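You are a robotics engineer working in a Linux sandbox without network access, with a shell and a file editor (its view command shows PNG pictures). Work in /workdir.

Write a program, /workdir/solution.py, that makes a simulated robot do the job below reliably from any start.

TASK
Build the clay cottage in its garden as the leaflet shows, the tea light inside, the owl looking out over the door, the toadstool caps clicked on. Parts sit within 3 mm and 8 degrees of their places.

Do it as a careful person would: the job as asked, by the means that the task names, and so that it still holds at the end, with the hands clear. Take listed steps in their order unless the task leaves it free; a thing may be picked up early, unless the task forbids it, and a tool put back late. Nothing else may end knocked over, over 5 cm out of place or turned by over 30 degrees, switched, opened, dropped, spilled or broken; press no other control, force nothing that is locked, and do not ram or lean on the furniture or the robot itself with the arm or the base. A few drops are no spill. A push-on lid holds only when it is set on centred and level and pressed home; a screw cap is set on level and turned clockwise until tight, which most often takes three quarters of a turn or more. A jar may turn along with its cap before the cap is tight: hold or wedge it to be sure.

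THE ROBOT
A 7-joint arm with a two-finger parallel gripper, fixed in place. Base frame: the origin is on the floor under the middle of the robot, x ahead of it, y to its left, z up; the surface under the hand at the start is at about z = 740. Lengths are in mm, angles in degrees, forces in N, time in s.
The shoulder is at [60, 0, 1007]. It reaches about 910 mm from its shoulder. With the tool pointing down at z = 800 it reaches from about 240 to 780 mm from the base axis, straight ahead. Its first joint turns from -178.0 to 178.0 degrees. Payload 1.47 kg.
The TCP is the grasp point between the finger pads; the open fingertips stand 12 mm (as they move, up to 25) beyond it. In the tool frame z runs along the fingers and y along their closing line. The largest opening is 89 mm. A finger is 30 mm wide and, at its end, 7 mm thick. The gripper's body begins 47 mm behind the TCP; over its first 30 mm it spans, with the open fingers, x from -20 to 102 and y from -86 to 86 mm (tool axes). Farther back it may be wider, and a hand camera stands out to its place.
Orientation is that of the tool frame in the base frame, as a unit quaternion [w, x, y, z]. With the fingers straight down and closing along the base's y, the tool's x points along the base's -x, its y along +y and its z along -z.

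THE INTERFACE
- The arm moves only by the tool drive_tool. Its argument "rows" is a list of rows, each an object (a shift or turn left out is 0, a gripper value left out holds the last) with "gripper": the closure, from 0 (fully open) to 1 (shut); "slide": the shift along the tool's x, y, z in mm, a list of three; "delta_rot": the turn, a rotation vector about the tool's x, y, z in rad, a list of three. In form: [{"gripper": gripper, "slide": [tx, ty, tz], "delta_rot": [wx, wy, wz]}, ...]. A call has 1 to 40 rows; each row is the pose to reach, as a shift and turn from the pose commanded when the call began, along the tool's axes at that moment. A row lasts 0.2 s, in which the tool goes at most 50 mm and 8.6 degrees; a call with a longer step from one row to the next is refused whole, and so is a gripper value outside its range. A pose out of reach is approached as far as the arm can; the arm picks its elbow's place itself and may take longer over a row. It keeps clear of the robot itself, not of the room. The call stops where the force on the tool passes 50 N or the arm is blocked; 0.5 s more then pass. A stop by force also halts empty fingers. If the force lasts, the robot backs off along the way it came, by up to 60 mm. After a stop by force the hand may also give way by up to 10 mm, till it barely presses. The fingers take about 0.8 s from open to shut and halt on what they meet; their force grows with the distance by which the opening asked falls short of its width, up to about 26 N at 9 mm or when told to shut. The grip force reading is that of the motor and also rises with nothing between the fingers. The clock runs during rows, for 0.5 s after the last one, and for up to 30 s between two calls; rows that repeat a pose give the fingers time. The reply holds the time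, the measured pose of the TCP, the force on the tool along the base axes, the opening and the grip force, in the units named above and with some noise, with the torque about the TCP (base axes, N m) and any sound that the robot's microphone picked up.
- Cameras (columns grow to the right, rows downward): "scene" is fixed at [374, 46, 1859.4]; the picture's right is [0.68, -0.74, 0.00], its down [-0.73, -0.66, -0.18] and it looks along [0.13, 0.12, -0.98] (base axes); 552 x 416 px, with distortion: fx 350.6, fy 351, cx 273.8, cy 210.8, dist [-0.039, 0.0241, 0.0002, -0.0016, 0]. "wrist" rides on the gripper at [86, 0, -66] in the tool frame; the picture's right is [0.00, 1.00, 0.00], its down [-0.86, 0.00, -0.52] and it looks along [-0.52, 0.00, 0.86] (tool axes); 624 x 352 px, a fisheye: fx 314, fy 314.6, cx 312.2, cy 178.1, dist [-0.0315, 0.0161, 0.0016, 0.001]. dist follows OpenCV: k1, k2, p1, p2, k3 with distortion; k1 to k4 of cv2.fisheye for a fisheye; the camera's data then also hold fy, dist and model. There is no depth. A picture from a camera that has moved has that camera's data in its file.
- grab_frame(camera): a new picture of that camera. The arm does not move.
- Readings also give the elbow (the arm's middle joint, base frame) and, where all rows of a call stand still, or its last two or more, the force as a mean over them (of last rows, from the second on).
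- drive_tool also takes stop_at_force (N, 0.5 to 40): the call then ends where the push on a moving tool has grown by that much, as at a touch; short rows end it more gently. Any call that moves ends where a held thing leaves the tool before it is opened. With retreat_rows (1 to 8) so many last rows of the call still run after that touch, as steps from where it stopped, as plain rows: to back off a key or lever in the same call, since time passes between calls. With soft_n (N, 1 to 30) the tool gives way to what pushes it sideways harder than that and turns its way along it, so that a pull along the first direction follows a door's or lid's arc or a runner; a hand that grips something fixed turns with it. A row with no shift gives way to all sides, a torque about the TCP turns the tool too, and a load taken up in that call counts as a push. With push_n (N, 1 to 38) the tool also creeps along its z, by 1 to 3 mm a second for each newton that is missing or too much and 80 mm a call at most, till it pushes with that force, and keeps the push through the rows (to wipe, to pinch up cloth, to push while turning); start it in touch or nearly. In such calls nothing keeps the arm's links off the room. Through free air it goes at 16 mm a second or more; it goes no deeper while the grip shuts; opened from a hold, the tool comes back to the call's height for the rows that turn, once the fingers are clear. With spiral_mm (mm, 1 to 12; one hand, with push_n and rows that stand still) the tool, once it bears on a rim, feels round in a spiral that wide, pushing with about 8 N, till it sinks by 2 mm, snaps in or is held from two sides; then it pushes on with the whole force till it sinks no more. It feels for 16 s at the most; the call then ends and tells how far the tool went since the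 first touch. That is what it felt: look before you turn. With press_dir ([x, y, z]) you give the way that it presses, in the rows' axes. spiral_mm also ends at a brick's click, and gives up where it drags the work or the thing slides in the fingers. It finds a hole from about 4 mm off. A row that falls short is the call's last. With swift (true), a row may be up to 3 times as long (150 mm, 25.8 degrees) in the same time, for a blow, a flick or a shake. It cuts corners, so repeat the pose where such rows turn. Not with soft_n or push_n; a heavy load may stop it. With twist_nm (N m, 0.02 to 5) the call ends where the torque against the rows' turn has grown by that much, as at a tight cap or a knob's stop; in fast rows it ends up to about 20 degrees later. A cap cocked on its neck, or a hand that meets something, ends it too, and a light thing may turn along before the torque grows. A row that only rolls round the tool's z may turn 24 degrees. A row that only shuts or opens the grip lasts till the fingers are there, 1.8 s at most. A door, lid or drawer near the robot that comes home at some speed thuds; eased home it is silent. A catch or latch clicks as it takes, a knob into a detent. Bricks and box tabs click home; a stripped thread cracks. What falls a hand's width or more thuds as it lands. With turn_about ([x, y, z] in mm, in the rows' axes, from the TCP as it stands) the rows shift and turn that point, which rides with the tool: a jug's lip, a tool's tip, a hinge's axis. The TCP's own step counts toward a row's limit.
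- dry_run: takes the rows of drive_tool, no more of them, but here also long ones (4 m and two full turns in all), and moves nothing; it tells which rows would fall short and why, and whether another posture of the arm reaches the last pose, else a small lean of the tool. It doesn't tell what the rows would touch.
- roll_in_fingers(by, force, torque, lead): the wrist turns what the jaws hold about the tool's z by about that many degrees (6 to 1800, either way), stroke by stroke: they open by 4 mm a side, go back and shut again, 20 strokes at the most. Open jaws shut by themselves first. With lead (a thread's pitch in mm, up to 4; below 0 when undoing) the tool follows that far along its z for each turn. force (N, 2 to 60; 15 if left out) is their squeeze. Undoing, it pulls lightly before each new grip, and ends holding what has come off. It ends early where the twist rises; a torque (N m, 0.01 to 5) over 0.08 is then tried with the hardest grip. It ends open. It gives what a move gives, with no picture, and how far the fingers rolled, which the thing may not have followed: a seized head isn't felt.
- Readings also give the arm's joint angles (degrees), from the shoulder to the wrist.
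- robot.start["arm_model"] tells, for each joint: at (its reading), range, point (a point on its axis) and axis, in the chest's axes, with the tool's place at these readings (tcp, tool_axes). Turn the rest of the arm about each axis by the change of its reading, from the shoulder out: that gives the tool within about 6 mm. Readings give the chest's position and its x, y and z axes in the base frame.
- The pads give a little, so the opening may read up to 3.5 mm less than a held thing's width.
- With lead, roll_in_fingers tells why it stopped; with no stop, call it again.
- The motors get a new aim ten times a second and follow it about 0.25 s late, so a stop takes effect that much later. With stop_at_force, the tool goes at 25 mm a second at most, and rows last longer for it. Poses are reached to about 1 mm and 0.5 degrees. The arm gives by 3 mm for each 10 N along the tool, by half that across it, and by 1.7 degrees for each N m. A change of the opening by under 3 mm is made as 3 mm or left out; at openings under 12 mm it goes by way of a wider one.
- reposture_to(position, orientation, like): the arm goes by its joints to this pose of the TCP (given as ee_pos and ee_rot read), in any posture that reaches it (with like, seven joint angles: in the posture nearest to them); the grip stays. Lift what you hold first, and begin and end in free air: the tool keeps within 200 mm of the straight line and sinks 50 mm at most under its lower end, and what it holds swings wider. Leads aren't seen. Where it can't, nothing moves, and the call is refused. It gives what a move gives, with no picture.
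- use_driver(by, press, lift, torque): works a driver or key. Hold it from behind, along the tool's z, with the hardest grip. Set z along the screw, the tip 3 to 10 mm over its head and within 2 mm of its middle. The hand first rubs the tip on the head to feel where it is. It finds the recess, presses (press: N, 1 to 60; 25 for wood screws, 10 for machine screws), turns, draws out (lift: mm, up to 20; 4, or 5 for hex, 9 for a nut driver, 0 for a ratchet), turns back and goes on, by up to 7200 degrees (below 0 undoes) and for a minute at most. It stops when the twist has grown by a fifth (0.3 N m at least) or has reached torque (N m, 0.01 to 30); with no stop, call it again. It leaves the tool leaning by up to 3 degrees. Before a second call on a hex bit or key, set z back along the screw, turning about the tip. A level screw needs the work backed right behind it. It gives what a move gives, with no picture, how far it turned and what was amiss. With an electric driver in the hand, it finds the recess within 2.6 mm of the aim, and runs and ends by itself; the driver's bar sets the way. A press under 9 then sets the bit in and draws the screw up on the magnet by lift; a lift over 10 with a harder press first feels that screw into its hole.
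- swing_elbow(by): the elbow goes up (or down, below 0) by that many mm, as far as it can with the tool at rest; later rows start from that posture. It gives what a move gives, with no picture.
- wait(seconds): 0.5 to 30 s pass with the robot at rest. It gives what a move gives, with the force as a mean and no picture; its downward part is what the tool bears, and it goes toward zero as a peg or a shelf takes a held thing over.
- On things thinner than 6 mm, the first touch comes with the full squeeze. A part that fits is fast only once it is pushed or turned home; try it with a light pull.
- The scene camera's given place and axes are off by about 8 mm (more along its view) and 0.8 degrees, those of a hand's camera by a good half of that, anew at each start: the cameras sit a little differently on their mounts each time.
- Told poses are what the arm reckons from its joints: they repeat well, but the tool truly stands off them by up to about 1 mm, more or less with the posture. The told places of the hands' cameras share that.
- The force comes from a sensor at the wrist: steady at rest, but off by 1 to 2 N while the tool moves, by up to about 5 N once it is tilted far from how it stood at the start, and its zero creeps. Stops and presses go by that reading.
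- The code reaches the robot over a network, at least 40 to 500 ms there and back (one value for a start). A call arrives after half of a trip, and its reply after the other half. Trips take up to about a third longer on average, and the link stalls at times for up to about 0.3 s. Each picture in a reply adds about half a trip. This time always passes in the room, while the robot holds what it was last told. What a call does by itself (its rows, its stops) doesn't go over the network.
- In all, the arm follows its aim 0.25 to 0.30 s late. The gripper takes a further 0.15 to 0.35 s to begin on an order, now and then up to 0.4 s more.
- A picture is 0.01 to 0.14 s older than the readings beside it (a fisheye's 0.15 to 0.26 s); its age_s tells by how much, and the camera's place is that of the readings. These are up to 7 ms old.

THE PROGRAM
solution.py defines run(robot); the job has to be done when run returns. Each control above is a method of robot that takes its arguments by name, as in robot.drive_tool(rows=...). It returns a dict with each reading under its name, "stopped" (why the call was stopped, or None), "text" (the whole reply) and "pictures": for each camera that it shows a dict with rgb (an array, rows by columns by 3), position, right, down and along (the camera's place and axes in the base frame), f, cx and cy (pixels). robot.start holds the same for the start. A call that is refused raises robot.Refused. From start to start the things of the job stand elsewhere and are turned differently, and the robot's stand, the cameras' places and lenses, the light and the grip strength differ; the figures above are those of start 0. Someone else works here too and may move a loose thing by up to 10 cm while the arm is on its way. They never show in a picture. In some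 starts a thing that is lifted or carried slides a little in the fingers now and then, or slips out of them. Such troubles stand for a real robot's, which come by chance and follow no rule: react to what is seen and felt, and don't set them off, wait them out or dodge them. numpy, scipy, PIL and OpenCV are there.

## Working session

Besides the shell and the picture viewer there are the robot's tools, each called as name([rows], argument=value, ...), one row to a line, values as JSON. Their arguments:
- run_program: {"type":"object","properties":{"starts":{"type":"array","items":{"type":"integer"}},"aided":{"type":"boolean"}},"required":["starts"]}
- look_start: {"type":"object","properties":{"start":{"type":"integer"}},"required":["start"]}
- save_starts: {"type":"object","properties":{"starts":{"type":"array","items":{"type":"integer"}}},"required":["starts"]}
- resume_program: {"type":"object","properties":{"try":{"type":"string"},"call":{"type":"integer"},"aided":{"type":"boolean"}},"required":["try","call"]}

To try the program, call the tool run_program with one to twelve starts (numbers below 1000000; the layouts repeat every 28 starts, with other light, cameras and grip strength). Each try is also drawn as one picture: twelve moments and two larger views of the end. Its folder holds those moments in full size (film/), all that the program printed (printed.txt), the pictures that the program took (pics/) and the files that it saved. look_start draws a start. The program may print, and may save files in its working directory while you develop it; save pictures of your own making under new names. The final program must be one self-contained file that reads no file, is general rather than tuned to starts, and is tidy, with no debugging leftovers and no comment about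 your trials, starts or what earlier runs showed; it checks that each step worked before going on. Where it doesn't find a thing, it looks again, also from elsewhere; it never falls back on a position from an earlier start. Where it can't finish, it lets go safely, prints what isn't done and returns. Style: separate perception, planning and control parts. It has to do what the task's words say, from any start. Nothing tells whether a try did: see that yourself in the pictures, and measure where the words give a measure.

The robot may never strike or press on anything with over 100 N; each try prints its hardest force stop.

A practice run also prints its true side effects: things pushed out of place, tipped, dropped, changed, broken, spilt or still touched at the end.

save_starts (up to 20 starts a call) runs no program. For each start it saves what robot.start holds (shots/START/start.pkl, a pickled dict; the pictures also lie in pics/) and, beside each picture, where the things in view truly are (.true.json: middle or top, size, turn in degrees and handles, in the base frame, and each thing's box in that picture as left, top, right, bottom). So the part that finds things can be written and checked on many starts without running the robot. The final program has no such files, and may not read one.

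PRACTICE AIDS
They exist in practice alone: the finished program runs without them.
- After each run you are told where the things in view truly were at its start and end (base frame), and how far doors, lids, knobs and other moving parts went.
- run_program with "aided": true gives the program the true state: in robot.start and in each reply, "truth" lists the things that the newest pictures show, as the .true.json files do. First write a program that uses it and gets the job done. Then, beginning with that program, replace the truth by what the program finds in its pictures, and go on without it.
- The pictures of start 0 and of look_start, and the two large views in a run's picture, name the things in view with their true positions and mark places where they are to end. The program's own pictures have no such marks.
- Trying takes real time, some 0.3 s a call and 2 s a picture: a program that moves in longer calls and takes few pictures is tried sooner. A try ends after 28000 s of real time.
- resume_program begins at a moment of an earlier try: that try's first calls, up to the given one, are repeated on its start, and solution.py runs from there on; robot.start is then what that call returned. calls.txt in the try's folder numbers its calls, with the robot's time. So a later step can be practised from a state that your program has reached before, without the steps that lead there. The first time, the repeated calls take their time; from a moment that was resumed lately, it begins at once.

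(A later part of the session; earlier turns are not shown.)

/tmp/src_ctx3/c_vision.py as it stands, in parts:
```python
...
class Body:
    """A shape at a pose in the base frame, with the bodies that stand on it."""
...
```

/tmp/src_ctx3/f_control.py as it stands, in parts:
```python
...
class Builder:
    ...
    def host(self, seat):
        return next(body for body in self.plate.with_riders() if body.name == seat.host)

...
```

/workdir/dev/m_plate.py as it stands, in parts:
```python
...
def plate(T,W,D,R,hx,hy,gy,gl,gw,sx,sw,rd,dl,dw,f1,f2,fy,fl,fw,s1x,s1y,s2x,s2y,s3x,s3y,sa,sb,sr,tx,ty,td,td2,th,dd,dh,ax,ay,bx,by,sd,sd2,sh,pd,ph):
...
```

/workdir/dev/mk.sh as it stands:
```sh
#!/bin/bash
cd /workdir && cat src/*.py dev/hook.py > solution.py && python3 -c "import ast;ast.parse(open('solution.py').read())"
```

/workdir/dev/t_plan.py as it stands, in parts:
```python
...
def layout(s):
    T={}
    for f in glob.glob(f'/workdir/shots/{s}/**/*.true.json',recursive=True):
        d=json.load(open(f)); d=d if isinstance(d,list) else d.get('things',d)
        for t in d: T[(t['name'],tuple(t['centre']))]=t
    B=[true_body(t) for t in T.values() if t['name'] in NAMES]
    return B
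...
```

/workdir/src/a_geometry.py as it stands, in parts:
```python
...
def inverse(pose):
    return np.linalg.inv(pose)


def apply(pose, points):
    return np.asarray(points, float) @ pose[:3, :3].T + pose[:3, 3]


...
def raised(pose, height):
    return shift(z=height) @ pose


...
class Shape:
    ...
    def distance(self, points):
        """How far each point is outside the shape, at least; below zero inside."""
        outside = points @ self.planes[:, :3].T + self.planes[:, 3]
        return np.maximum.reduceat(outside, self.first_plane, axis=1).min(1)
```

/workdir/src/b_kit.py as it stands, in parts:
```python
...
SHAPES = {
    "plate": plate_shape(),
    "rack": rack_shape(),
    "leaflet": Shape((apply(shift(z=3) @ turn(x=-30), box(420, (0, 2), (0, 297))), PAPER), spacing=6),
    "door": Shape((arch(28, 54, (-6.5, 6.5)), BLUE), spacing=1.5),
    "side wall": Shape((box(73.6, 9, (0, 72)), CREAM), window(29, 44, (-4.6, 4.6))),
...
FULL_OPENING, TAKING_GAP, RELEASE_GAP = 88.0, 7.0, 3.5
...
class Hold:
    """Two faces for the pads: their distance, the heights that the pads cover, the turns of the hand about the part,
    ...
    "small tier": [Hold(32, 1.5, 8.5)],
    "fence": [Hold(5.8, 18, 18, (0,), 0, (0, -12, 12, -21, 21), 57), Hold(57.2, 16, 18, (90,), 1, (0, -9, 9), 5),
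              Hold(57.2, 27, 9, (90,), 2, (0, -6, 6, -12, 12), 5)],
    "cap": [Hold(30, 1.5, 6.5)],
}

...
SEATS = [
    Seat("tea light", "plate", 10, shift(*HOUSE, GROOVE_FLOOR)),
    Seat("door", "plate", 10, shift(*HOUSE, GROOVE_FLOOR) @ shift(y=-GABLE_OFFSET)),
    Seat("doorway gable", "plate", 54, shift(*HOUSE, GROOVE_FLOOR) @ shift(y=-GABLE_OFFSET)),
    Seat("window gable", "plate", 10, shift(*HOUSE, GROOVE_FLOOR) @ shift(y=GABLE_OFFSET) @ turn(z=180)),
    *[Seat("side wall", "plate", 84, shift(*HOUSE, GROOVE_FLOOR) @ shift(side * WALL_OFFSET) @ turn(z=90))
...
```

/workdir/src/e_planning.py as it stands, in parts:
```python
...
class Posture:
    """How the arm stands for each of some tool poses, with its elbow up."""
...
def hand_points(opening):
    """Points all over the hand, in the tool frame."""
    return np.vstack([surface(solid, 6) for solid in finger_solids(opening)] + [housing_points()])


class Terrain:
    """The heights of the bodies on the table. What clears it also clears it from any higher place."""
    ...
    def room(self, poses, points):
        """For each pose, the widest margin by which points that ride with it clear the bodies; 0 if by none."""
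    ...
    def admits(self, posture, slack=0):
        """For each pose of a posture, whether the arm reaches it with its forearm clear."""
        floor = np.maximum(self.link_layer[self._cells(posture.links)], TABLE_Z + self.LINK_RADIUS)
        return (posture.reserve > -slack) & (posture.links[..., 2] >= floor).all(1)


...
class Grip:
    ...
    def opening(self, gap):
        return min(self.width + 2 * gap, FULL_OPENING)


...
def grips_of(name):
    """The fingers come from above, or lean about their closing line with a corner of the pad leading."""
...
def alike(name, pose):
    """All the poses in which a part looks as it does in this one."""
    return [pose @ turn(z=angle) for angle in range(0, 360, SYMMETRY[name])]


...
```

```bash
cd /workdir && cat > /tmp/q3.py <<'E'
exec(open('/workdir/dev/t_plan.py').read().split("if __name__")[0])
for s in (8,22):
  B=layout(s); plate=[b for b in B if b.name=='plate'][0]; host={'plate':plate}; W=[plate]
  for seat in SEATS[:-4]:
    host[seat.name]=Body(seat.name,SHAPES[seat.name],host[seat.host].pose@seat.pose); W.append(host[seat.name])
  tgt=plate.pose@SEATS[-2].pose
  T=Terrain(W); res=[]
  for g in grips_of('fence'):
    for k,p in enumerate(alike('fence',tgt)):
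      P=(p@g.tool)[None]; pts=hand_points(g.opening(RELEASE_GAP))
      w=apply(P[0],pts)
      d=min(b.distance(w).min() for b in W[1:]); dp=W[0].distance(w).min()
      L=inverse(plate.pose)@P[0]
      res.append((round(d,1),round(dp,1),round(Posture(raised(P,18)).reserve[0]),T.admits(Posture(P))[0],T.room(P,pts)[0],g.width,round(g.depth),(L[:3,3]-(-58,-74,4)).round().tolist(),L[:3,2].round(2).tolist(),L[:3,0].round(1).tolist(),round(Posture(P).twist[0])))
  print(s)
  for r in sorted([r for r in res if r[2]>-12],key=lambda r:-r[0])[:14]: print(r)
E
python3 /tmp/q3.py | sed 's/np.float64//g; s/np.True_/T/; s/np.False_/F/; s/np.int64//g'
```

```text
8
((0.8), (18.4), -8, F, (0), 57.2, 15, [-0.0, -1.0, 49.0], [0.0, 0.05, -1.0], [-0.0, -1.0, -0.1], 18)
((0.1), (7.8), 44, T, (0), 5.8, 24, [-28.0, 0.0, 46.0], [0.74, -0.0, -0.67], [-0.7, 0.0, -0.7], 88)
((0.1), (7.8), 44, T, (0), 5.8, 24, [-28.0, 0.0, 46.0], [0.74, -0.0, -0.67], [0.7, -0.0, 0.7], -92)
((-0.5), (18.2), -6, F, (0), 57.2, 15, [-0.0, -12.0, 48.0], [0.0, 0.0, -1.0], [-0.0, -1.0, -0.0], 18)
((-0.6), (7.7), 43, T, (0), 5.8, 24, [-26.0, 0.0, 47.0], [0.64, -0.0, -0.77], [-0.8, 0.0, -0.6], 91)
((-0.6), (7.7), 43, T, (0), 5.8, 24, [-26.0, 0.0, 47.0], [0.64, -0.0, -0.77], [0.8, -0.0, 0.6], -89)
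((-1.6), (7.7), 43, T, (0), 5.8, 24, [-17.0, 0.0, 47.0], [0.64, -0.0, -0.77], [-0.8, 0.0, -0.6], 92)
((-1.8), (7.8), 43, T, (0), 5.8, 24, [-7.0, 0.0, 46.0], [0.74, -0.0, -0.67], [-0.7, 0.0, -0.7], 89)
((-1.8), (7.7), 43, T, (0), 5.8, 24, [-17.0, 0.0, 47.0], [0.64, -0.0, -0.77], [0.8, -0.0, 0.6], -88)
((-1.9), (7.7), 33, T, (0), 5.8, 24, [-4.0, 0.0, 47.0], [0.41, 0.0, -0.91], [-0.9, -0.0, -0.4], 100)
((-1.9), (7.7), 38, T, (0), 5.8, 24, [-4.0, 0.0, 47.0], [0.53, -0.0, -0.85], [0.8, -0.0, 0.5], -84)
((-1.9), (7.7), 42, T, (0), 5.8, 24, [-5.0, 0.0, 47.0], [0.64, -0.0, -0.77], [0.8, -0.0, 0.6], -87)
((-1.9), (7.7), 42, T, (0), 5.8, 24, [-5.0, 0.0, 47.0], [0.64, -0.0, -0.77], [-0.8, 0.0, -0.6], 93)
((-2.0), (7.8), 42, T, (0), 5.8, 24, [5.0, 0.0, 46.0], [0.74, -0.0, -0.67], [0.7, -0.0, 0.7], -90)
22
((4.7), (18.5), -10, F, (3), 57.2, 15, [0.0, -13.0, 49.0], [0.0, 0.05, -1.0], [-0.0, -1.0, -0.1], -48)
((1.5), (7.5), -7, F, (0), 57.2, 26, [0.0, -10.0, 38.0], [0.0, 0.05, -1.0], [-0.0, -1.0, -0.1], -48)
((1.2), (18.4), -6, F, (1), 57.2, 15, [0.0, -7.0, 49.0], [0.0, 0.05, -1.0], [-0.0, -1.0, -0.1], -48)
((0.8), (18.4), -2, F, (0), 57.2, 15, [0.0, -1.0, 49.0], [0.0, 0.05, -1.0], [-0.0, -1.0, -0.1], -48)
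((-0.5), (18.2), 0, T, (0), 57.2, 15, [0.0, -12.0, 48.0], [0.0, 0.0, -1.0], [-0.0, -1.0, -0.0], -48)
((-1.6), (18.2), -10, F, (0), 57.2, 15, [0.0, 9.0, 51.0], [0.0, 0.14, -0.99], [-0.0, -1.0, -0.1], -48)
((-2.1), (7.7), 114, T, (0), 5.8, 24, [25.0, -0.0, 47.0], [-0.53, 0.0, -0.85], [0.8, -0.0, -0.5], -124)
((-2.1), (7.7), 129, T, (0), 5.8, 24, [26.0, 0.0, 47.0], [-0.64, -0.0, -0.77], [-0.8, -0.0, 0.6], 62)
((-2.2), (7.7), 114, T, (0), 5.8, 24, [25.0, -0.0, 47.0], [-0.53, -0.0, -0.85], [-0.8, -0.0, 0.5], 56)
((-2.2), (-2.3), 129, T, (0), 5.8, 24, [26.0, 0.0, 47.0], [-0.64, 0.0, -0.77], [0.8, -0.0, -0.6], -118)
((-2.3), (7.7), -8, F, (0), 5.8, 24, [-21.0, -0.0, 43.0], [-0.0, 0.0, -1.0], [1.0, -0.0, -0.0], -140)
((-2.3), (-7.0), 135, T, (0), 5.8, 24, [19.0, -0.0, 46.0], [-0.74, 0.0, -0.67], [0.7, -0.0, -0.7], -112)
((-2.3), (-7.0), 141, T, (0), 5.8, 24, [28.0, -0.0, 46.0], [-0.74, 0.0, -0.67], [0.7, -0.0, -0.7], -111)
((-2.3), (7.8), 141, T, (0), 5.8, 24, [28.0, -0.0, 46.0], [-0.74, -0.0, -0.67], [-0.7, -0.0, 0.7], 69)
```

```bash
cd /workdir && python3 - <<'E'
import re
s=open('src/b_kit.py').read()
old=s[s.index('    "fence": [Hold(5.8'):s.index('    "cap": [Hold(30')]
new='''    "fence": [Hold(5.8, 18, 18, (0,), 0, (0, -12, 12, -21, 21), 57), Hold(57.2, 16, 18, (90,), 1, (0, -9, 9), 5),
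              Hold(57.2, 27, 9, (90,), 2, (0, -6, 6, -12, 12), 5), Hold(57.1, 24, 12, (78, 102), 7),
              Hold(55.7, 24, 12, (70, 110), 9)],
'''
open('src/b_kit.py','w').write(s.replace(old,new))
E
python3 /tmp/q3.py | sed 's/np.float64//g; s/np.True_/T/; s/np.False_/F/; s/np.int64//g' | grep -v ' 5.8,'
```

```text
8
((4.0), (15.1), -9, F, (1), 55.7, 18, [0.0, -1.0, 47.0], [-0.02, 0.05, -1.0], [0.3, -0.9, -0.1], -1)
((3.4), (15.1), 6, T, (1), 55.7, 18, [-0.0, 0.0, 46.0], [-0.0, 0.0, -1.0], [0.3, -0.9, -0.0], -1)
((1.8), (15.1), 19, T, (0), 55.7, 18, [-0.0, 1.0, 47.0], [0.02, -0.05, -1.0], [0.3, -0.9, 0.1], -1)
((0.8), (18.4), -8, F, (0), 57.2, 15, [-0.0, -1.0, 49.0], [0.0, 0.05, -1.0], [-0.0, -1.0, -0.1], 18)
((-0.5), (18.2), -6, F, (0), 57.2, 15, [-0.0, -12.0, 48.0], [0.0, 0.0, -1.0], [-0.0, -1.0, -0.0], 18)
((-1.3), (15.4), -6, F, (0), 55.7, 18, [-0.0, -1.0, 47.0], [0.02, 0.05, -1.0], [-0.3, -0.9, -0.1], 38)
((-1.4), (15.2), 42, T, (0), 57.1, 18, [-1.0, 2.0, 48.0], [0.03, -0.14, -0.99], [0.2, -1.0, 0.1], 7)
((-1.5), (15.2), 6, T, (0), 57.1, 18, [-0.0, 0.0, 46.0], [-0.0, 0.0, -1.0], [0.2, -1.0, -0.0], 7)
((-1.6), (15.2), 19, T, (0), 57.1, 18, [-0.0, 1.0, 46.0], [0.01, -0.05, -1.0], [0.2, -1.0, 0.1], 7)
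22
((4.7), (18.5), -10, F, (3), 57.2, 15, [0.0, -13.0, 49.0], [0.0, 0.05, -1.0], [-0.0, -1.0, -0.1], -48)
((4.0), (15.1), 3, T, (1), 55.7, 18, [0.0, -1.0, 47.0], [-0.02, 0.05, -1.0], [0.3, -0.9, -0.1], -68)
((3.7), (15.1), -7, F, (1), 55.7, 18, [1.0, -2.0, 48.0], [-0.05, 0.13, -0.99], [0.3, -0.9, -0.1], -67)
((3.6), (15.2), -11, F, (1), 57.1, 18, [1.0, -2.0, 48.0], [-0.03, 0.14, -0.99], [0.2, -1.0, -0.1], -59)
((3.4), (15.1), 8, T, (1), 55.7, 18, [0.0, 0.0, 46.0], [-0.0, 0.0, -1.0], [0.3, -0.9, -0.0], -69)
((1.8), (15.1), 13, T, (1), 55.7, 18, [-0.0, 1.0, 47.0], [0.02, -0.05, -1.0], [0.3, -0.9, 0.1], -70)
((1.5), (7.5), -7, F, (0), 57.2, 26, [0.0, -10.0, 38.0], [0.0, 0.05, -1.0], [-0.0, -1.0, -0.1], -48)
((1.2), (18.4), -6, F, (1), 57.2, 15, [0.0, -7.0, 49.0], [0.0, 0.05, -1.0], [-0.0, -1.0, -0.1], -48)
((0.8), (18.4), -2, F, (0), 57.2, 15, [0.0, -1.0, 49.0], [0.0, 0.05, -1.0], [-0.0, -1.0, -0.1], -48)
((-0.5), (18.2), 0, T, (0), 57.2, 15, [0.0, -12.0, 48.0], [0.0, 0.0, -1.0], [-0.0, -1.0, -0.0], -48)
((-1.3), (15.4), -5, F, (0), 55.7, 18, [-0.0, -1.0, 47.0], [0.02, 0.05, -1.0], [-0.3, -0.9, -0.1], -29)
((-1.4), (15.2), 25, T, (0), 57.1, 18, [-1.0, 2.0, 48.0], [0.03, -0.14, -0.99], [0.2, -1.0, 0.1], -64)
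((-1.5), (15.2), 8, T, (0), 57.1, 18, [0.0, 0.0, 46.0], [-0.0, 0.0, -1.0], [0.2, -1.0, -0.0], -61)
((-1.6), (18.2), -10, F, (0), 57.2, 15, [0.0, 9.0, 51.0], [0.0, 0.14, -0.99], [-0.0, -1.0, -0.1], -48)
```

```bash
cd /workdir && python3 - <<'E'
s=open('src/b_kit.py').read()
s=s.replace(''', Hold(57.1, 24, 12, (78, 102), 7),
              Hold(55.7, 24, 12, (70, 110), 9)],''',''', Hold(55.7, 26, 10, (70, 110), 8)],''')
open('src/b_kit.py','w').write(s)
E
dev/mk.sh; python3 dev/t_plan.py "[8,22]"
```

```text
8 3s press 8; fence:20(l3 w56 t0 r465) st25 l0
22 1s window gable:9(l0 w9 t6 r742) NOSTAGE; fence:14(l3 w56 t0 r664) st19 l0
```

run_program(starts=[119,120], aided=true)

```text
start 119: the program ran to its end; ended at 1097 s after 512 calls; force stops 1, the hardest at 50 N; side effects: none; picture: runs/016_start119/film.png
truly, at the start (base frame, mm): garden plate middle [478.0, 277.0, 780.0], turned -153.0 degrees; electric tea light middle [397.0, 61.0, 758.0], turned -124.0 degrees; cottage door middle [199.0, 263.0, 773.0], turned -38.0 degrees; doorway gable middle [295.0, 388.0, 802.0], turned -38.0 degrees; cottage side wall middle [230.0, 304.0, 782.0], turned -38.0 degrees; window gable middle [327.0, 430.0, 802.0], turned -38.0 degrees; cottage side wall middle [262.0, 345.0, 782.0], turned -38.0 degrees; cottage roof middle [714.0, 171.0, 783.0], turned -65.0 degrees; chimney middle [782.0, -99.0, 759.0], turned -14.0 degrees; chimney pot middle [333.0, 95.0, 748.0], turned 43.0 degrees; little owl middle [654.0, -139.0, 759.0], turned 100.0 degrees; large fir tier middle [94.0, 452.0, 750.0], turned -165.0 degrees; medium fir tier middle [334.0, 674.0, 750.0], turned 83.0 degrees; small fir tier middle [425.0, 547.0, 757.0], turned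 76.0 degrees; picket fence middle [514.0, -23.0, 759.0], turned -52.0 degrees; picket fence middle [583.0, 50.0, 759.0], turned 71.0 degrees
truly, at the end (base frame, mm): garden plate middle [479.0, 277.0, 780.0], turned -153.0 degrees; cottage door middle [508.0, 312.0, 771.0], turned -153.0 degrees; doorway gable middle [509.0, 310.0, 800.0], turned -153.0 degrees; cottage roof middle [527.0, 275.0, 841.0], turned 27.0 degrees; chimney middle [545.0, 242.0, 894.0], turned 27.0 degrees; chimney pot middle [545.0, 243.0, 913.0], turned 47.0 degrees; little owl middle [512.0, 307.0, 894.0], turned -153.0 degrees; large fir tier middle [433.0, 208.0, 780.0], turned -68.0 degrees; medium fir tier middle [434.0, 208.0, 800.0], turned -7.0 degrees; small fir tier middle [433.0, 208.0, 827.0], turned 85.0 degrees; picket fence middle [420.0, 331.0, 763.0], turned 27.0 degrees; picket fence middle [497.0, 370.0, 763.0], turned -153.0 degrees; toadstool cap middle [422.0, 274.0, 781.0], turned 173.0 degrees; toadstool cap middle [387.0, 246.0, 781.0], turned 79.0 degrees; slab holder middle [262.0, 345.0, 747.0], turned -38.0 degrees
owl: the owl is not where it was
chimney pot: it is not to be seen
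The cottage and its garden are built.

start 120: the program ran to its end; ended at 1269 s after 529 calls; force stops 0; side effects: none; picture: runs/016_start120/film.png
truly, at the start (base frame, mm): garden plate middle [491.0, 506.0, 780.0], turned 114.0 degrees; electric tea light middle [405.0, 349.0, 758.0], turned 11.0 degrees; cottage door middle [137.0, 483.0, 773.0], turned -46.0 degrees; doorway gable middle [251.0, 594.0, 802.0], turned -46.0 degrees; cottage side wall middle [175.0, 520.0, 782.0], turned -46.0 degrees; window gable middle [288.0, 630.0, 802.0], turned -46.0 degrees; cottage side wall middle [212.0, 556.0, 782.0], turned -46.0 degrees; cottage roof middle [621.0, 257.0, 783.0], turned -18.0 degrees; chimney middle [731.0, 66.0, 759.0], turned 38.0 degrees; chimney pot middle [660.0, 394.0, 748.0], turned -78.0 degrees; little owl middle [368.0, 294.0, 759.0], turned -19.0 degrees; large fir tier middle [330.0, 716.0, 750.0], turned 179.0 degrees; medium fir tier middle [62.0, 645.0, 750.0], turned 49.0 degrees; small fir tier middle [314.0, 430.0, 757.0], turned -62.0 degrees; picket fence middle [746.0, 322.0, 759.0], turned -46.0 degrees; picket fence middle [478.0, 204.0, 759.0], turned -51.0 degrees
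truly, at the end (base frame, mm): garden plate middle [491.0, 506.0, 780.0], turned 114.0 degrees; window gable middle [450.0, 441.0, 800.0], turned -66.0 degrees; cottage roof middle [486.0, 457.0, 841.0], turned -66.0 degrees; chimney middle [452.0, 443.0, 894.0], turned 24.0 degrees; chimney pot middle [452.0, 443.0, 913.0], turned -61.0 degrees; little owl middle [518.0, 471.0, 894.0], turned 114.0 degrees; large fir tier middle [424.0, 554.0, 780.0], turned -125.0 degrees; medium fir tier middle [423.0, 554.0, 800.0], turned 8.0 degrees; small fir tier middle [423.0, 554.0, 827.0], turned -78.0 degrees; picket fence middle [547.0, 561.0, 763.0], turned -66.0 degrees; picket fence middle [582.0, 483.0, 763.0], turned -66.0 degrees; toadstool cap middle [464.0, 599.0, 781.0], turned -49.0 degrees; toadstool cap middle [490.0, 562.0, 781.0], turned -140.0 degrees
small tier: it does not go in
The cottage and its garden are built.
```

```bash
cd /workdir && cat runs/016_start119/notes.txt | cut -c1-190 | head -230
```

```text
[13] plate [0.63]
[24] calibration [ 2.66  2.92  8.45  0.16 -0.24 -0.4 ] [478.37 277.48 740.  ] -153.0794575806922
[24] leaflet [0.82, 0.07, 0.04] [599.49 460.64] -50.75933027303703
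[24] rack [0.55, 0.16, 0.11]
[24] roof [0.84] [713.57 171.26]
[24] large tier [0.84, 0.41, 0.31, 0.27, 0.21, 0.0] [ 93.58 451.95]
[24] medium tier [0.77, 0.46, 0.34, 0.32, 0.32, 0.23] [333.62 674.86]
[24] small tier [0.76, 0.4, 0.38, 0.38, 0.34, 0.34] [425.19 547.73]
[24] tea light [0.68, 0.3, 0.27, 0.26, 0.18] [397.08  61.95]
[24] fence [0.68, 0.64, 0.26, 0.22, 0.09, 0.07] [583.03  50.23]
[24] cap [0.72, 0.7] [304.44 173.85]
[24] owl [0.63, 0.4, 0.38, 0.31, 0.3, 0.1] [ 654.44 -138.19]
[24] chimney pot [0.68, 0.28, 0.27, 0.25, 0.21, 0.0] [331.67  96.23]
[24] chimney [0.53, 0.34, 0.33, 0.29, 0.28, 0.26] [782.56 -98.64]
[24] == tea light 0.0 w 37 lean 0 tip 0  [np.float64(0.0)] [42.0, 5.5, -11.8, 119.6, 1.3, 54.9, 125.6]
[27]   fit tea light [ 0.34  1.22  0.03 -0.   -0.    0.  ] 0.87 154
[30]   fit tea light [ 0.02 -0.17  0.34  0.   -0.   -0.  ] 0.81 164
[32] gripped 36.1 37 [ 0.1 -0.3 -0.1] [ 0.25  0.25 -0.33 -0.    0.   -0.04]
[33]   fit tea light [-0.32  0.55 -0.19 -0.   -0.19 -0.  ] 0.6 136
[33]   fit tea light [-0.41  0.47  0.07 -0.02 -1.04  0.  ] 0.66 137
[33]   fit tea light [-0.45  0.45  0.12 -0.03 -1.07  0.  ] 0.67 137
[38]   fit tea light [-0.95  0.6  -0.07 -0.   -0.01 -0.  ] 0.67 137
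[38]   fit tea light [-1.02  0.59 -0.04 -0.01  0.08 -0.  ] 0.66 137
[38]   fit tea light [-1.06  0.59 -0.04 -0.    0.16 -0.  ] 0.65 137
[38] slide [-0.61  0.14 -0.17  0.02  1.22 -0.  ]
[38]   fit plate [ 0.6   0.25 -0.05 -0.   -0.01 -0.06] 0.91 742
[40] lower [0. 0. 0.] [ 0.25  0.32 -0.01 -0.03  0.28 -0.04] [ 0.  -0.2 -0.2] stopped in row 19 
[45]   fit plate [-0.61 -0.23  0.12 -0.   -0.    0.03] 0.91 1214
[45]   fit tea light [-0.33  0.72  0.76  0.04 -0.28 -0.  ] 0.94 118
[45]   fit tea light [-0.09  0.61  0.   -0.   -0.    0.  ] 0.92 124
[45] == door 1.2 w 13 lean 0 tip 0  [np.float64(1.2)] [51.8, 21.7, -22.6, 113.9, 11.4, 46.2, -4.1]
[49]   fit rack [ 0.51  0.3   0.03  0.   -0.   -0.13] 0.72 362
[49]   fit door [-0.06  0.13  0.   -0.    0.   -0.  ] 0.82 120
[52]   fit door [-0.24 -0.14 -0.08  0.   -0.    0.02] 0.79 112
[54] gripped 13.3 13 [-0.2 -0.5  0.1] [-0.35  0.19 -0.28 -0.09 -0.07  0.04]
[55]   fit door [-0.   -0.12 -0.03  0.01  0.01 -0.  ] 0.61 64
[55]   fit door [ 1.07 -0.1  -0.68  0.03 -0.77 -0.  ] 0.65 63
[55]   fit door [ 1.08 -0.1  -0.68  0.03 -0.77 -0.  ] 0.68 63
[60]   fit door [ 0.03  0.26 -0.02  0.    0.03  0.  ] 0.94 62
[60]   fit door [-0.67  0.27  0.29  0.02  0.67  0.  ] 0.97 62
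[60]   fit door [-0.66  0.28  0.28  0.02  0.67  0.  ] 0.95 62
[60] slide [-1.72  0.38  0.99 -0.02  1.43  0.  ]
[60]   fit plate [ 0.28  0.14 -0.02 -0.   -0.   -0.04] 0.93 1036
[62] lower [0. 0. 0.] [0.22 0.03 9.95 0.14 0.15 0.21] [ 0.1 -0.2 -0.4] stopped in row 8: 
[64] lower [-0.4  0.   0. ] [-0.33  0.46 10.15  0.12  0.04  0.1 ] [-0.3 -0.5  0. ] stopped in row 6: 
[66] lower [-0.4 -0.4  0. ] [-1.12 -0.85 10.35  0.14  0.15  0.21] [ 0.  -0.2  0.3] stopped in row 7: 
[68] lower [-0.2 -0.6  0. ] [ 0.58 -0.37  9.25  0.14  0.15  0.1 ] [ 0.  -0.3 -0.4] stopped in row 8: 
[70] lower [-0.4 -0.4  0. ] [-0.82 -0.4  10.46  0.2   0.37  0.1 ] [ 0.3 -0.1  0.1] stopped in row 8: 
[72] lower [ 0.  -0.8  0. ] [ 0.23 -0.24  9.05  0.09 -0.07  0.1 ] [ 0.2  0.  -0.3] stopped in row 9: 
[74] lower [0.6 0.6 0. ] [ 0.36  0.47  0.55  0.09 -0.07  0.1 ] [-0.2 -0.1  0.5] stopped in row 18 
[79]   fit plate [-0.16  0.03 -0.1  -0.   -0.   -0.03] 0.93 1118
[79]   fit door [-0.64  0.49  0.53 -0.04  0.66  0.35] 0.97 99
[79]   fit door [ 0.12  0.44  0.   -0.    0.    0.01] 0.97 97
[79] == doorway gable 0.2 w 9 lean 0 tip 0  [np.float64(0.2)] [51.8, 21.1, -18.0, 111.3, 8.5, 49.1, 2.3]
[82]   fit rack [-0.23 -0.93  0.02 -0.    0.   -0.03] 0.6 528
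[82]   fit doorway gable [-0.29  0.67 -0.   -0.01 -0.   -0.01] 0.69 186
[85]   fit doorway gable [ 0.02  0.06 -0.11 -0.01  0.    0.06] 0.64 162
[87] gripped 8.7 9 [ 0.1 -0.1  0.4] [-0.43  0.33 -0.13 -0.1  -0.07 -0.  ]
[88]   fit doorway gable [ 0.32  0.53  0.05  0.01 -0.09 -0.  ] 0.57 103
[88]   fit doorway gable [ 0.17  0.54  0.75  0.04 -0.21 -0.  ] 0.66 102
[88]   fit doorway gable [ 0.18  0.53  0.76  0.05 -0.22 -0.  ] 0.69 102
[93]   fit doorway gable [ 0.23  0.6   0.05  0.   -0.09  0.  ] 0.53 103
[93]   fit doorway gable [-0.22  0.62  1.41  0.   -0.05  0.01] 0.57 104
[93]   fit doorway gable [-0.2   0.62  1.36  0.   -0.06  0.01] 0.57 104
[93] slide [-0.37  0.09  0.61 -0.05  0.16  0.01]
[93]   fit plate [-0.07 -0.    0.02  0.    0.    0.01] 0.95 627
[96] lower [0. 0. 0.] [ 0.32 -0.11  9.96 -0.02 -0.01  0.12] [-0.4 -0.4 -0.2] stopped in row 13 
[98] lower [-0.2  0.4  0. ] [-0.16  0.7  10.46 -0.02 -0.01  0.12] [-0.3 -0.3 -0.4] stopped in row 7: 
[100] lower [-0.4 -0.2  0. ] [-0.7  -0.1  10.96  0.01  0.1   0.12] [-0.1  0.   0.1] stopped in row 8: 
[102] lower [ 0.    0.2  -0.25] [ 0.38  0.25  9.26  0.01  0.1  -0.36] [ 0.2 -0.2 -1. ] stopped in row 9: 
[104] lower [ 0.   -0.6  -0.25] [ 0.42 -0.33  0.86  0.01  0.1  -0.36] [ 0.3  0.  -0.2] stopped in row 17 
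[109]   fit plate [-0.33 -0.35 -0.03  0.    0.    0.01] 0.95 662
[109]   fit doorway gable [-0.93 -0.13  0.4  -0.22  0.43 -0.37] 0.92 172
[109]   fit doorway gable [-0.15  0.2  -0.   -0.   -0.   -0.19] 0.91 176
[109] == window gable 0.2 w 9 lean 0 tip 0  [np.float64(0.2)] [42.5, 18.5, -9.0, 101.9, 3.3, 59.8, 5.7]
[112]   fit rack [ 0.25  0.22 -0.02 -0.   -0.   -0.05] 0.87 527
[112]   fit window gable [-0.11 -0.05 -0.    0.   -0.    0.  ] 0.68 175
[115]   fit window gable [-0.49 -0.18 -0.07  0.   -0.01 -0.  ] 0.66 146
[117] gripped 9.1 9 [ 0.1 -0.1  0.1] [ 0.01 -0.31 -0.3  -0.02  0.11  0.11]
[118]   fit window gable [-0.62  0.59 -0.03 -0.02  0.03  0.  ] 0.58 99
[118]   fit window gable [-0.67  0.56 -0.21 -0.06  0.11  0.01] 0.57 99
[118]   fit window gable [-1.32  0.61  2.09  0.02  0.28  0.01] 0.67 101
[123]   fit window gable [-0.58  0.62 -0.01 -0.02  0.03  0.  ] 0.48 99
[123]   fit window gable [-0.52  0.59 -0.45 -0.07  0.07  0.01] 0.52 99
[123]   fit window gable [-1.4   0.64  2.08 -0.04  0.32  0.01] 0.59 101
[123] slide [-0.09  0.03 -0.01 -0.05  0.04  0.01]
[123]   fit plate [ 0.5   0.19  0.02  0.   -0.    0.08] 0.88 399
[125] lower [0. 0. 0.] [ 0.32 -0.07  0.81 -0.03  0.05  0.03] [ 0.2 -0.1 -0.1] stopped in row 19 
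[130]   fit plate [-0.14 -0.21 -0.02 -0.    0.   -0.02] 0.87 488
[130]   fit window gable [-0.07 -0.2  -0.14  0.23  0.15 -0.23] 0.86 175
[130]   fit window gable [ 0.11 -0.48 -0.    0.    0.   -0.18] 0.83 172
[130] == side wall 0.8 w 9 lean 3 tip 0  [np.float64(0.8), np.float64(0.8)] [38.7, 17.7, -13.9, 103.3, 4.9, 59.5, -4.1]
[133]   fit rack [-0.4   0.18  0.07  0.01  0.    0.07] 0.79 673
[133]   fit side wall [-0.18  0.2  -0.   -0.    0.    0.  ] 0.78 86
[136]   fit side wall [ 0.11  0.26 -0.11  0.   -0.   -0.05] 0.44 142
[138] gripped 8.7 9 [0.4 0.2 0. ] [ 0.37 -0.16 -0.15  0.22 -0.03 -0.06]
[139]   fit side wall [ 0.    0.25  0.11 -0.   -0.08  0.  ] 0.26 104
[139]   fit side wall [-0.14  0.2   0.37 -0.01 -0.16  0.  ] 0.26 104
[139]   fit side wall [-0.12  0.63  0.37  0.03 -0.1   0.01] 0.33 106
[144]   fit side wall [ 0.05  0.59  0.11  0.   -0.08  0.01] 0.72 103
[144]   fit side wall [-0.15  0.61  0.44  0.01 -0.17  0.02] 0.77 103
[144]   fit side wall [-0.72  0.62  1.18 -0.01 -0.82  0.02] 0.75 104
[144] slide [-0.6  -0.01  0.82 -0.03 -0.72  0.01]
[144]   fit plate [-0.15  0.29  0.05 -0.   -0.    0.02] 0.85 1063
[148] lower [0. 0. 0.] [-0.14  0.14  9.37  0.12 -0.06 -0.17] [ 0.  -0.2 -0.7] stopped in row 4: 
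[150] lower [ 0.  -0.4  0. ] [ 0.38 -0.39  0.57 -0.19  0.02 -0.16] [0.6 0.  0. ] stopped in row 17 
[155]   fit plate [ 0.17 -0.27  0.11  0.   -0.01  0.07] 0.84 887
[155]   fit side wall [ 0.71  0.14 -1.11 -0.11  0.98 -0.27] 0.96 76
[155]   fit side wall [ 0.07  0.3   0.   -0.    0.   -0.08] 0.99 77
[155] == side wall 0.8 w 9 lean 3 tip 0  [np.float64(0.8)] [37.4, 26.9, -10.6, 97.0, 9.3, 57.1, -93.9]
[159]   fit rack [ 0.28 -0.06  0.09  0.    0.    0.09] 0.77 717
[159]   fit side wall [-0.23  0.28 -0.   -0.   -0.   -0.01] 0.88 86
[162]   fit side wall [-0.06  0.1  -0.14  0.   -0.   -0.08] 0.47 139
[164] gripped 8.7 9 [ 0.1 -0.1  0.3] [-0.06  0.04 -0.32  0.15  0.12  0.02]
[165]   fit side wall [ 0.09  0.11  0.06  0.   -0.11  0.  ] 0.22 102
[165]   fit side wall [-0.22 -0.02  0.69  0.05 -0.15 -0.01] 0.27 102
[165]   fit side wall [-0.22  0.04  0.69  0.03 -0.16 -0.  ] 0.28 102
[170]   fit side wall [0.2  0.63 0.07 0.01 0.02 0.  ] 0.48 102
[170]   fit side wall [-0.13  0.62  0.62  0.04 -0.03  0.01] 0.52 102
[170]   fit side wall [-0.16  0.67  0.67  0.03 -0.03  0.01] 0.5 103
[170] slide [ 0.06  0.64 -0.03  0.01  0.13  0.01]
[170]   fit plate [-0.11  0.07 -0.02 -0.   -0.   -0.12] 0.82 1017
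[172] lower [0. 0. 0.] [-0.31 -0.69 82.26  0.07 -0.06  0.2 ] [ 0.2 -0.1 -0.6] stopped in row 9: 
[176] lower [0. 0. 0.] [-0.38  0.46  0.76  0.27  0.06  0.13] [ 0.3 -0.4  0.3] stopped in row 10 
[181]   fit plate [-0.2   0.14 -0.06 -0.    0.    0.11] 0.79 731
[181]   fit side wall [ 0.64  0.22 -1.75 -0.27 -0.05  0.  ] 1.0 74
[181]   fit side wall [-0.02  0.53 -0.   -0.   -0.   -0.01] 0.95 74
[181] == roof 0.2 w 15.6 lean 0 tip 0  [np.float64(0.2)] [37.2, 12.1, -8.8, 118.2, 6.4, 49.8, -92.6]
[184]   fit roof [ 0.37 -0.32 -0.05 -0.   -0.   -0.01] 0.63 689
[187]   fit roof [-0.39  0.07  0.16 -0.01 -0.02 -0.02] 0.66 658
[189] gripped 16.0 15.6 [-0.5 -0.2  0.4] [-0.15 -0.15  0.24 -0.09 -0.14 -0.1 ]
[190]   fit roof [-0.13  0.56 -0.2   0.12  0.07  0.02] 0.75 593
[190]   fit roof [-0.12  0.67 -0.28  0.21  0.09  0.06] 0.76 593
[190]   fit roof [-0.12  0.67 -0.28  0.21  0.09  0.06] 0.76 593
[195]   fit roof [-0.14  0.56 -0.16  0.1   0.01  0.03] 0.82 593
[195]   fit roof [-0.12  0.65 -0.23  0.18  0.02  0.07] 0.83 593
[195]   fit roof [-0.12  0.65 -0.23  0.18  0.02  0.07] 0.83 593
[195] slide [-0.01 -0.02  0.06 -0.03 -0.08  0.01]
[195]   fit plate [ 0.33  0.04  0.07 -0.   -0.   -0.05] 0.82 634
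[197] lower [0. 0. 0.] [-0.43  0.48  0.54  0.04 -0.17 -0.02] [-0.2 -0.1 -0.3] stopped in row 18 
[202]   fit plate [ 0.21  0.03 -0.01 -0.   -0.   -0.02] 0.87 830
[202]   fit roof [-0.51  0.16  0.12 -0.03 -0.13 -0.13] 0.78 692
[202]   fit roof [-0.47  0.22  0.   -0.   -0.   -0.08] 0.78 693
[202] == owl 1.2 w 21.4 lean 0 tip 0  [np.float64(1.2)] [40.0, 14.3, -8.8, 98.0, 2.3, 68.1, -86.2]
[205]   fit owl [ 2.98 -5.7   0.    0.    0.   -0.82] 0.0 224
[207]   fit owl [ 1.34 -5.21 -0.    0.    0.   -0.13] 0.0 250
[209]   fit owl [-0.5  -2.4   0.    0.    0.    1.27] 0.0 244
[209] TROUBLE the owl is not where it was
[225] stock plate 0.0
[225] stock rack 0.0
[225] stock large tier 0.64
[225] stock medium tier 0.88
[225] stock small tier 0.84
[225] stock fence 0.64
[225] stock fence 0.7
[225] stock cap 0.0
[225] stock cap 0.79
[225] stock chimney pot 0.0
[225] stock chimney 0.61
[225] cap [] 
[225] owl [0.65, 0.31, 0.3, 0.27, 0.26, 0.15] [ 643.6  -191.21]
[225] chimney pot [0.37, 0.35, 0.28, 0.07, 0.0] [295.56 433.69]
[225] == owl 1.2 w 21.4 lean 0 tip 0  [np.float64(1.2)] [56.3, -5.8, 47.5, 116.3, 8.9, 25.9, -6.0]
[230]   fit owl [ 1.02  0.52  0.    0.    0.   -1.47] 0.63 241
[233]   fit owl [ 0.29  0.1   0.13 -0.    0.   -0.02] 0.54 254
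[235] gripped 21.7 21.4 [ 0.2 -0.2  0.3] [ 0.39 -0.16  0.04  0.08  0.08  0.05]
[236]   fit owl [-0.37  0.51 -0.05 -0.    0.02 -0.  ] 0.36 204
[236]   fit owl [-1.02  0.56  0.11 -0.01  1.99 -0.  ] 0.44 211
[236]   fit owl [-1.14  0.56  0.23 -0.01  2.12  0.  ] 0.43 212
[240]   fit owl [-0.58  0.6  -0.05 -0.01  0.01  0.  ] 0.37 205
[240]   fit owl [-1.36  0.51  0.65 -0.02  0.79  0.  ] 0.38 215
[240]   fit owl [-1.76  0.49  1.08 -0.02  0.91  0.  ] 0.35 215
[240] slide [-0.62 -0.07  0.88 -0.01 -1.21  0.  ]
[240]   fit plate [-0.33  0.03 -0.03  0.    0.   -0.11] 0.97 281
[240]   fit roof [ 0.22 -0.14 -0.01 -0.   -0.    0.13] 0.78 427
[242] lower [0. 0. 0.] [ 0.08  0.04  7.55 -0.18  0.07 -0.13] [-0.3 -0.3  0.1] stopped in row 11 
[244] lower [ 0.  -0.6  0. ] [ 0.37 -0.26  7.05 -0.07  0.04 -0.13] [-0.3 -0.5 -0.1] stopped in row 8: 
[246] lower [-0.6  0.   0. ] [-0.14 -0.19  7.55 -0.18  0.07 -0.13] [-0.1 -0.3  0. ] stopped in row 7: 
[248] lower [0.  0.8 0. ] [-0.36  0.93  7.95 -0.18  0.07 -0.13] [ 0.1 -0.2 -0.1] stopped in row 7: 
[250] lower [0.4 0.6 0. ] [ 0.57  0.35  0.15 -0.18  0.07 -0.13] [0.2 0.  0.6] stopped in row 16 
[255]   fit plate [ 0.01 -0.25 -0.03  0.    0.    0.05] 0.95 784
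[255]   fit owl [-0.73  0.71  0.55 -0.29  1.56 -0.93] 0.53 245
[255]   fit owl [ 0.2   0.63  0.   -0.    0.   -0.02] 0.43 238
[255] == chimney 1.0 w 26 lean 8 tip 0  [np.float64(1.0)] [55.9, 12.3, -23.5, 103.2, 5.5, 65.4, 3.9]
[258]   fit chimney [ 0.51  0.55 -0.01 -0.    0.    0.36] 0.81 134
[261]   fit chimney [-0.14 -0.17 -0.01  0.   -0.    0.  ] 0.74 176
[263] gripped 25.5 26 [ 0.5 -0.3  0.1] [ 0.41 -0.03  0.32  0.   -0.02 -0.3 ]
[264]   fit chimney [ 0.25  0.15  0.05 -0.   -0.12  0.  ] 0.3 120
[264]   fit chimney [ 0.51  0.15 -0.11  0.   -0.75 -0.  ] 0.3 120
[264]   fit chimney [ 0.26  0.23  0.17  0.   -0.66 -0.  ] 0.31 120
[268]   fit chimney [ 0.    0.42  0.03 -0.   -0.03  0.  ] 0.38 120
[268]   fit chimney [ 0.1   0.42  0.55 -0.01 -0.77  0.  ] 0.48 120
[268]   fit chimney [ 0.07  0.41  0.6  -0.01 -0.77  0.  ] 0.5 120
[268] slide [-0.19  0.18  0.43 -0.01 -0.11  0.  ]
[268]   fit plate [ 0.18  0.28 -0.02  0.    0.    0.02] 0.97 171
[268]   fit roof [-0.12  0.32  0.05 -0.    0.    0.03] 0.84 331
[270] lower [0. 0. 0.] [ 0.1  -0.16  7.28 -0.19 -0.   -0.14] [ 0.4 -0.6 -0.4] stopped in row 11 
[272] lower [0.  0.4 0. ] [-0.06  0.57  6.98 -0.16  0.11 -0.14] [ 0.6 -0.2 -0.3] stopped in row 7: 
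[274] lower [-0.6 -0.2  0. ] [-0.57 -0.38  8.38 -0.19 -0.   -0.14] [ 0.3 -0.4 -0.3] stopped in row 6: 
[276] lower [0.8 0.2 0. ] [ 0.12  0.26  0.48 -0.16  0.11 -0.14] [ 0.7 -0.3  0.1] stopped in row 16 
[281]   fit plate [-0.1  -0.2  -0.08  0.    0.    0.02] 0.91 693
[281]   fit chimney [-0.32  0.49 -0.74 -0.83  0.64 -0.77] 0.86 138
[281]   fit chimney [-0.24  0.7  -0.   -0.    0.   -0.02] 0.74 131
[281] TROUBLE it is not to be seen
[297] stock plate 0.87
[297] stock rack 0.82
[297] stock large tier 0.87
[297] stock medium tier 0.88
[297] stock small tier 0.85
[297] stock fence 0.66
[297] stock fence 0.65
[297] stock cap 0.79
[297] cap [0.76] [304.99 172.2 ]
[297] chimney pot [0.72, 0.34, 0.29, 0.1, 0.08, 0.01] [333.52  95.59]
[297] == chimney pot 3.0 w 16 lean 0 tip 0  [np.float64(3.0)] [-28.5, -37.2, -33.0, 125.4, -25.7, 70.4, 21.5]
[300]   fit chimney pot [ 0.98  0.31 -0.01  0.   -0.   -0.  ] 0.92 90
[303]   fit chimney pot [ 0.31 -0.03  0.02 -0.    0.   -0.  ] 0.7 89
[305] gripped 15.6 16 [ 0.3 -0.1  0.1] [ 0.14  0.09 -0.1  -0.04  0.23  0.18]
[306]   fit chimney pot [-0.44  0.53 -0.   -0.01 -0.02 -0.  ] 0.6 57
[306]   fit chimney pot [-1.76  0.45  1.27 -0.02 -0.04 -0.  ] 0.6 58
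[306]   fit chimney pot [-1.81  0.45  1.25 -0.02  0.11 -0.  ] 0.6 58
[310]   fit chimney pot [-0.57  0.47 -0.02 -0.   -0.03 -0.  ] 0.54 56
[310]   fit chimney pot [-0.53  0.5   0.27 -0.02 -0.95 -0.  ] 0.53 57
[310]   fit chimney pot [-0.55  0.5   0.28 -0.02 -0.92 -0.  ] 0.53 57
[310] slide [ 1.29  0.05 -0.94  0.   -1.04  0.  ]
[310]   fit plate [ 0.84  0.12 -0.03  0.    0.   -0.14] 0.96 238
[310]   fit chimney [-0.15  0.04 -0.   -0.    0.   -0.02] 0.59 121
[312] lower [0. 0. 0.] [-0.24 -0.39 -0.08  0.16 -0.21 -0.06] [0.3 0.  0.6] stopped in row 19 
[317]   fit plate [-0.6  -0.16 -0.06  0.    0.    0.02] 0.92 658
[317]   fit chimney pot [-0.04 -0.12 -1.16 -1.39  0.58  0.  ] 0.84 79
```

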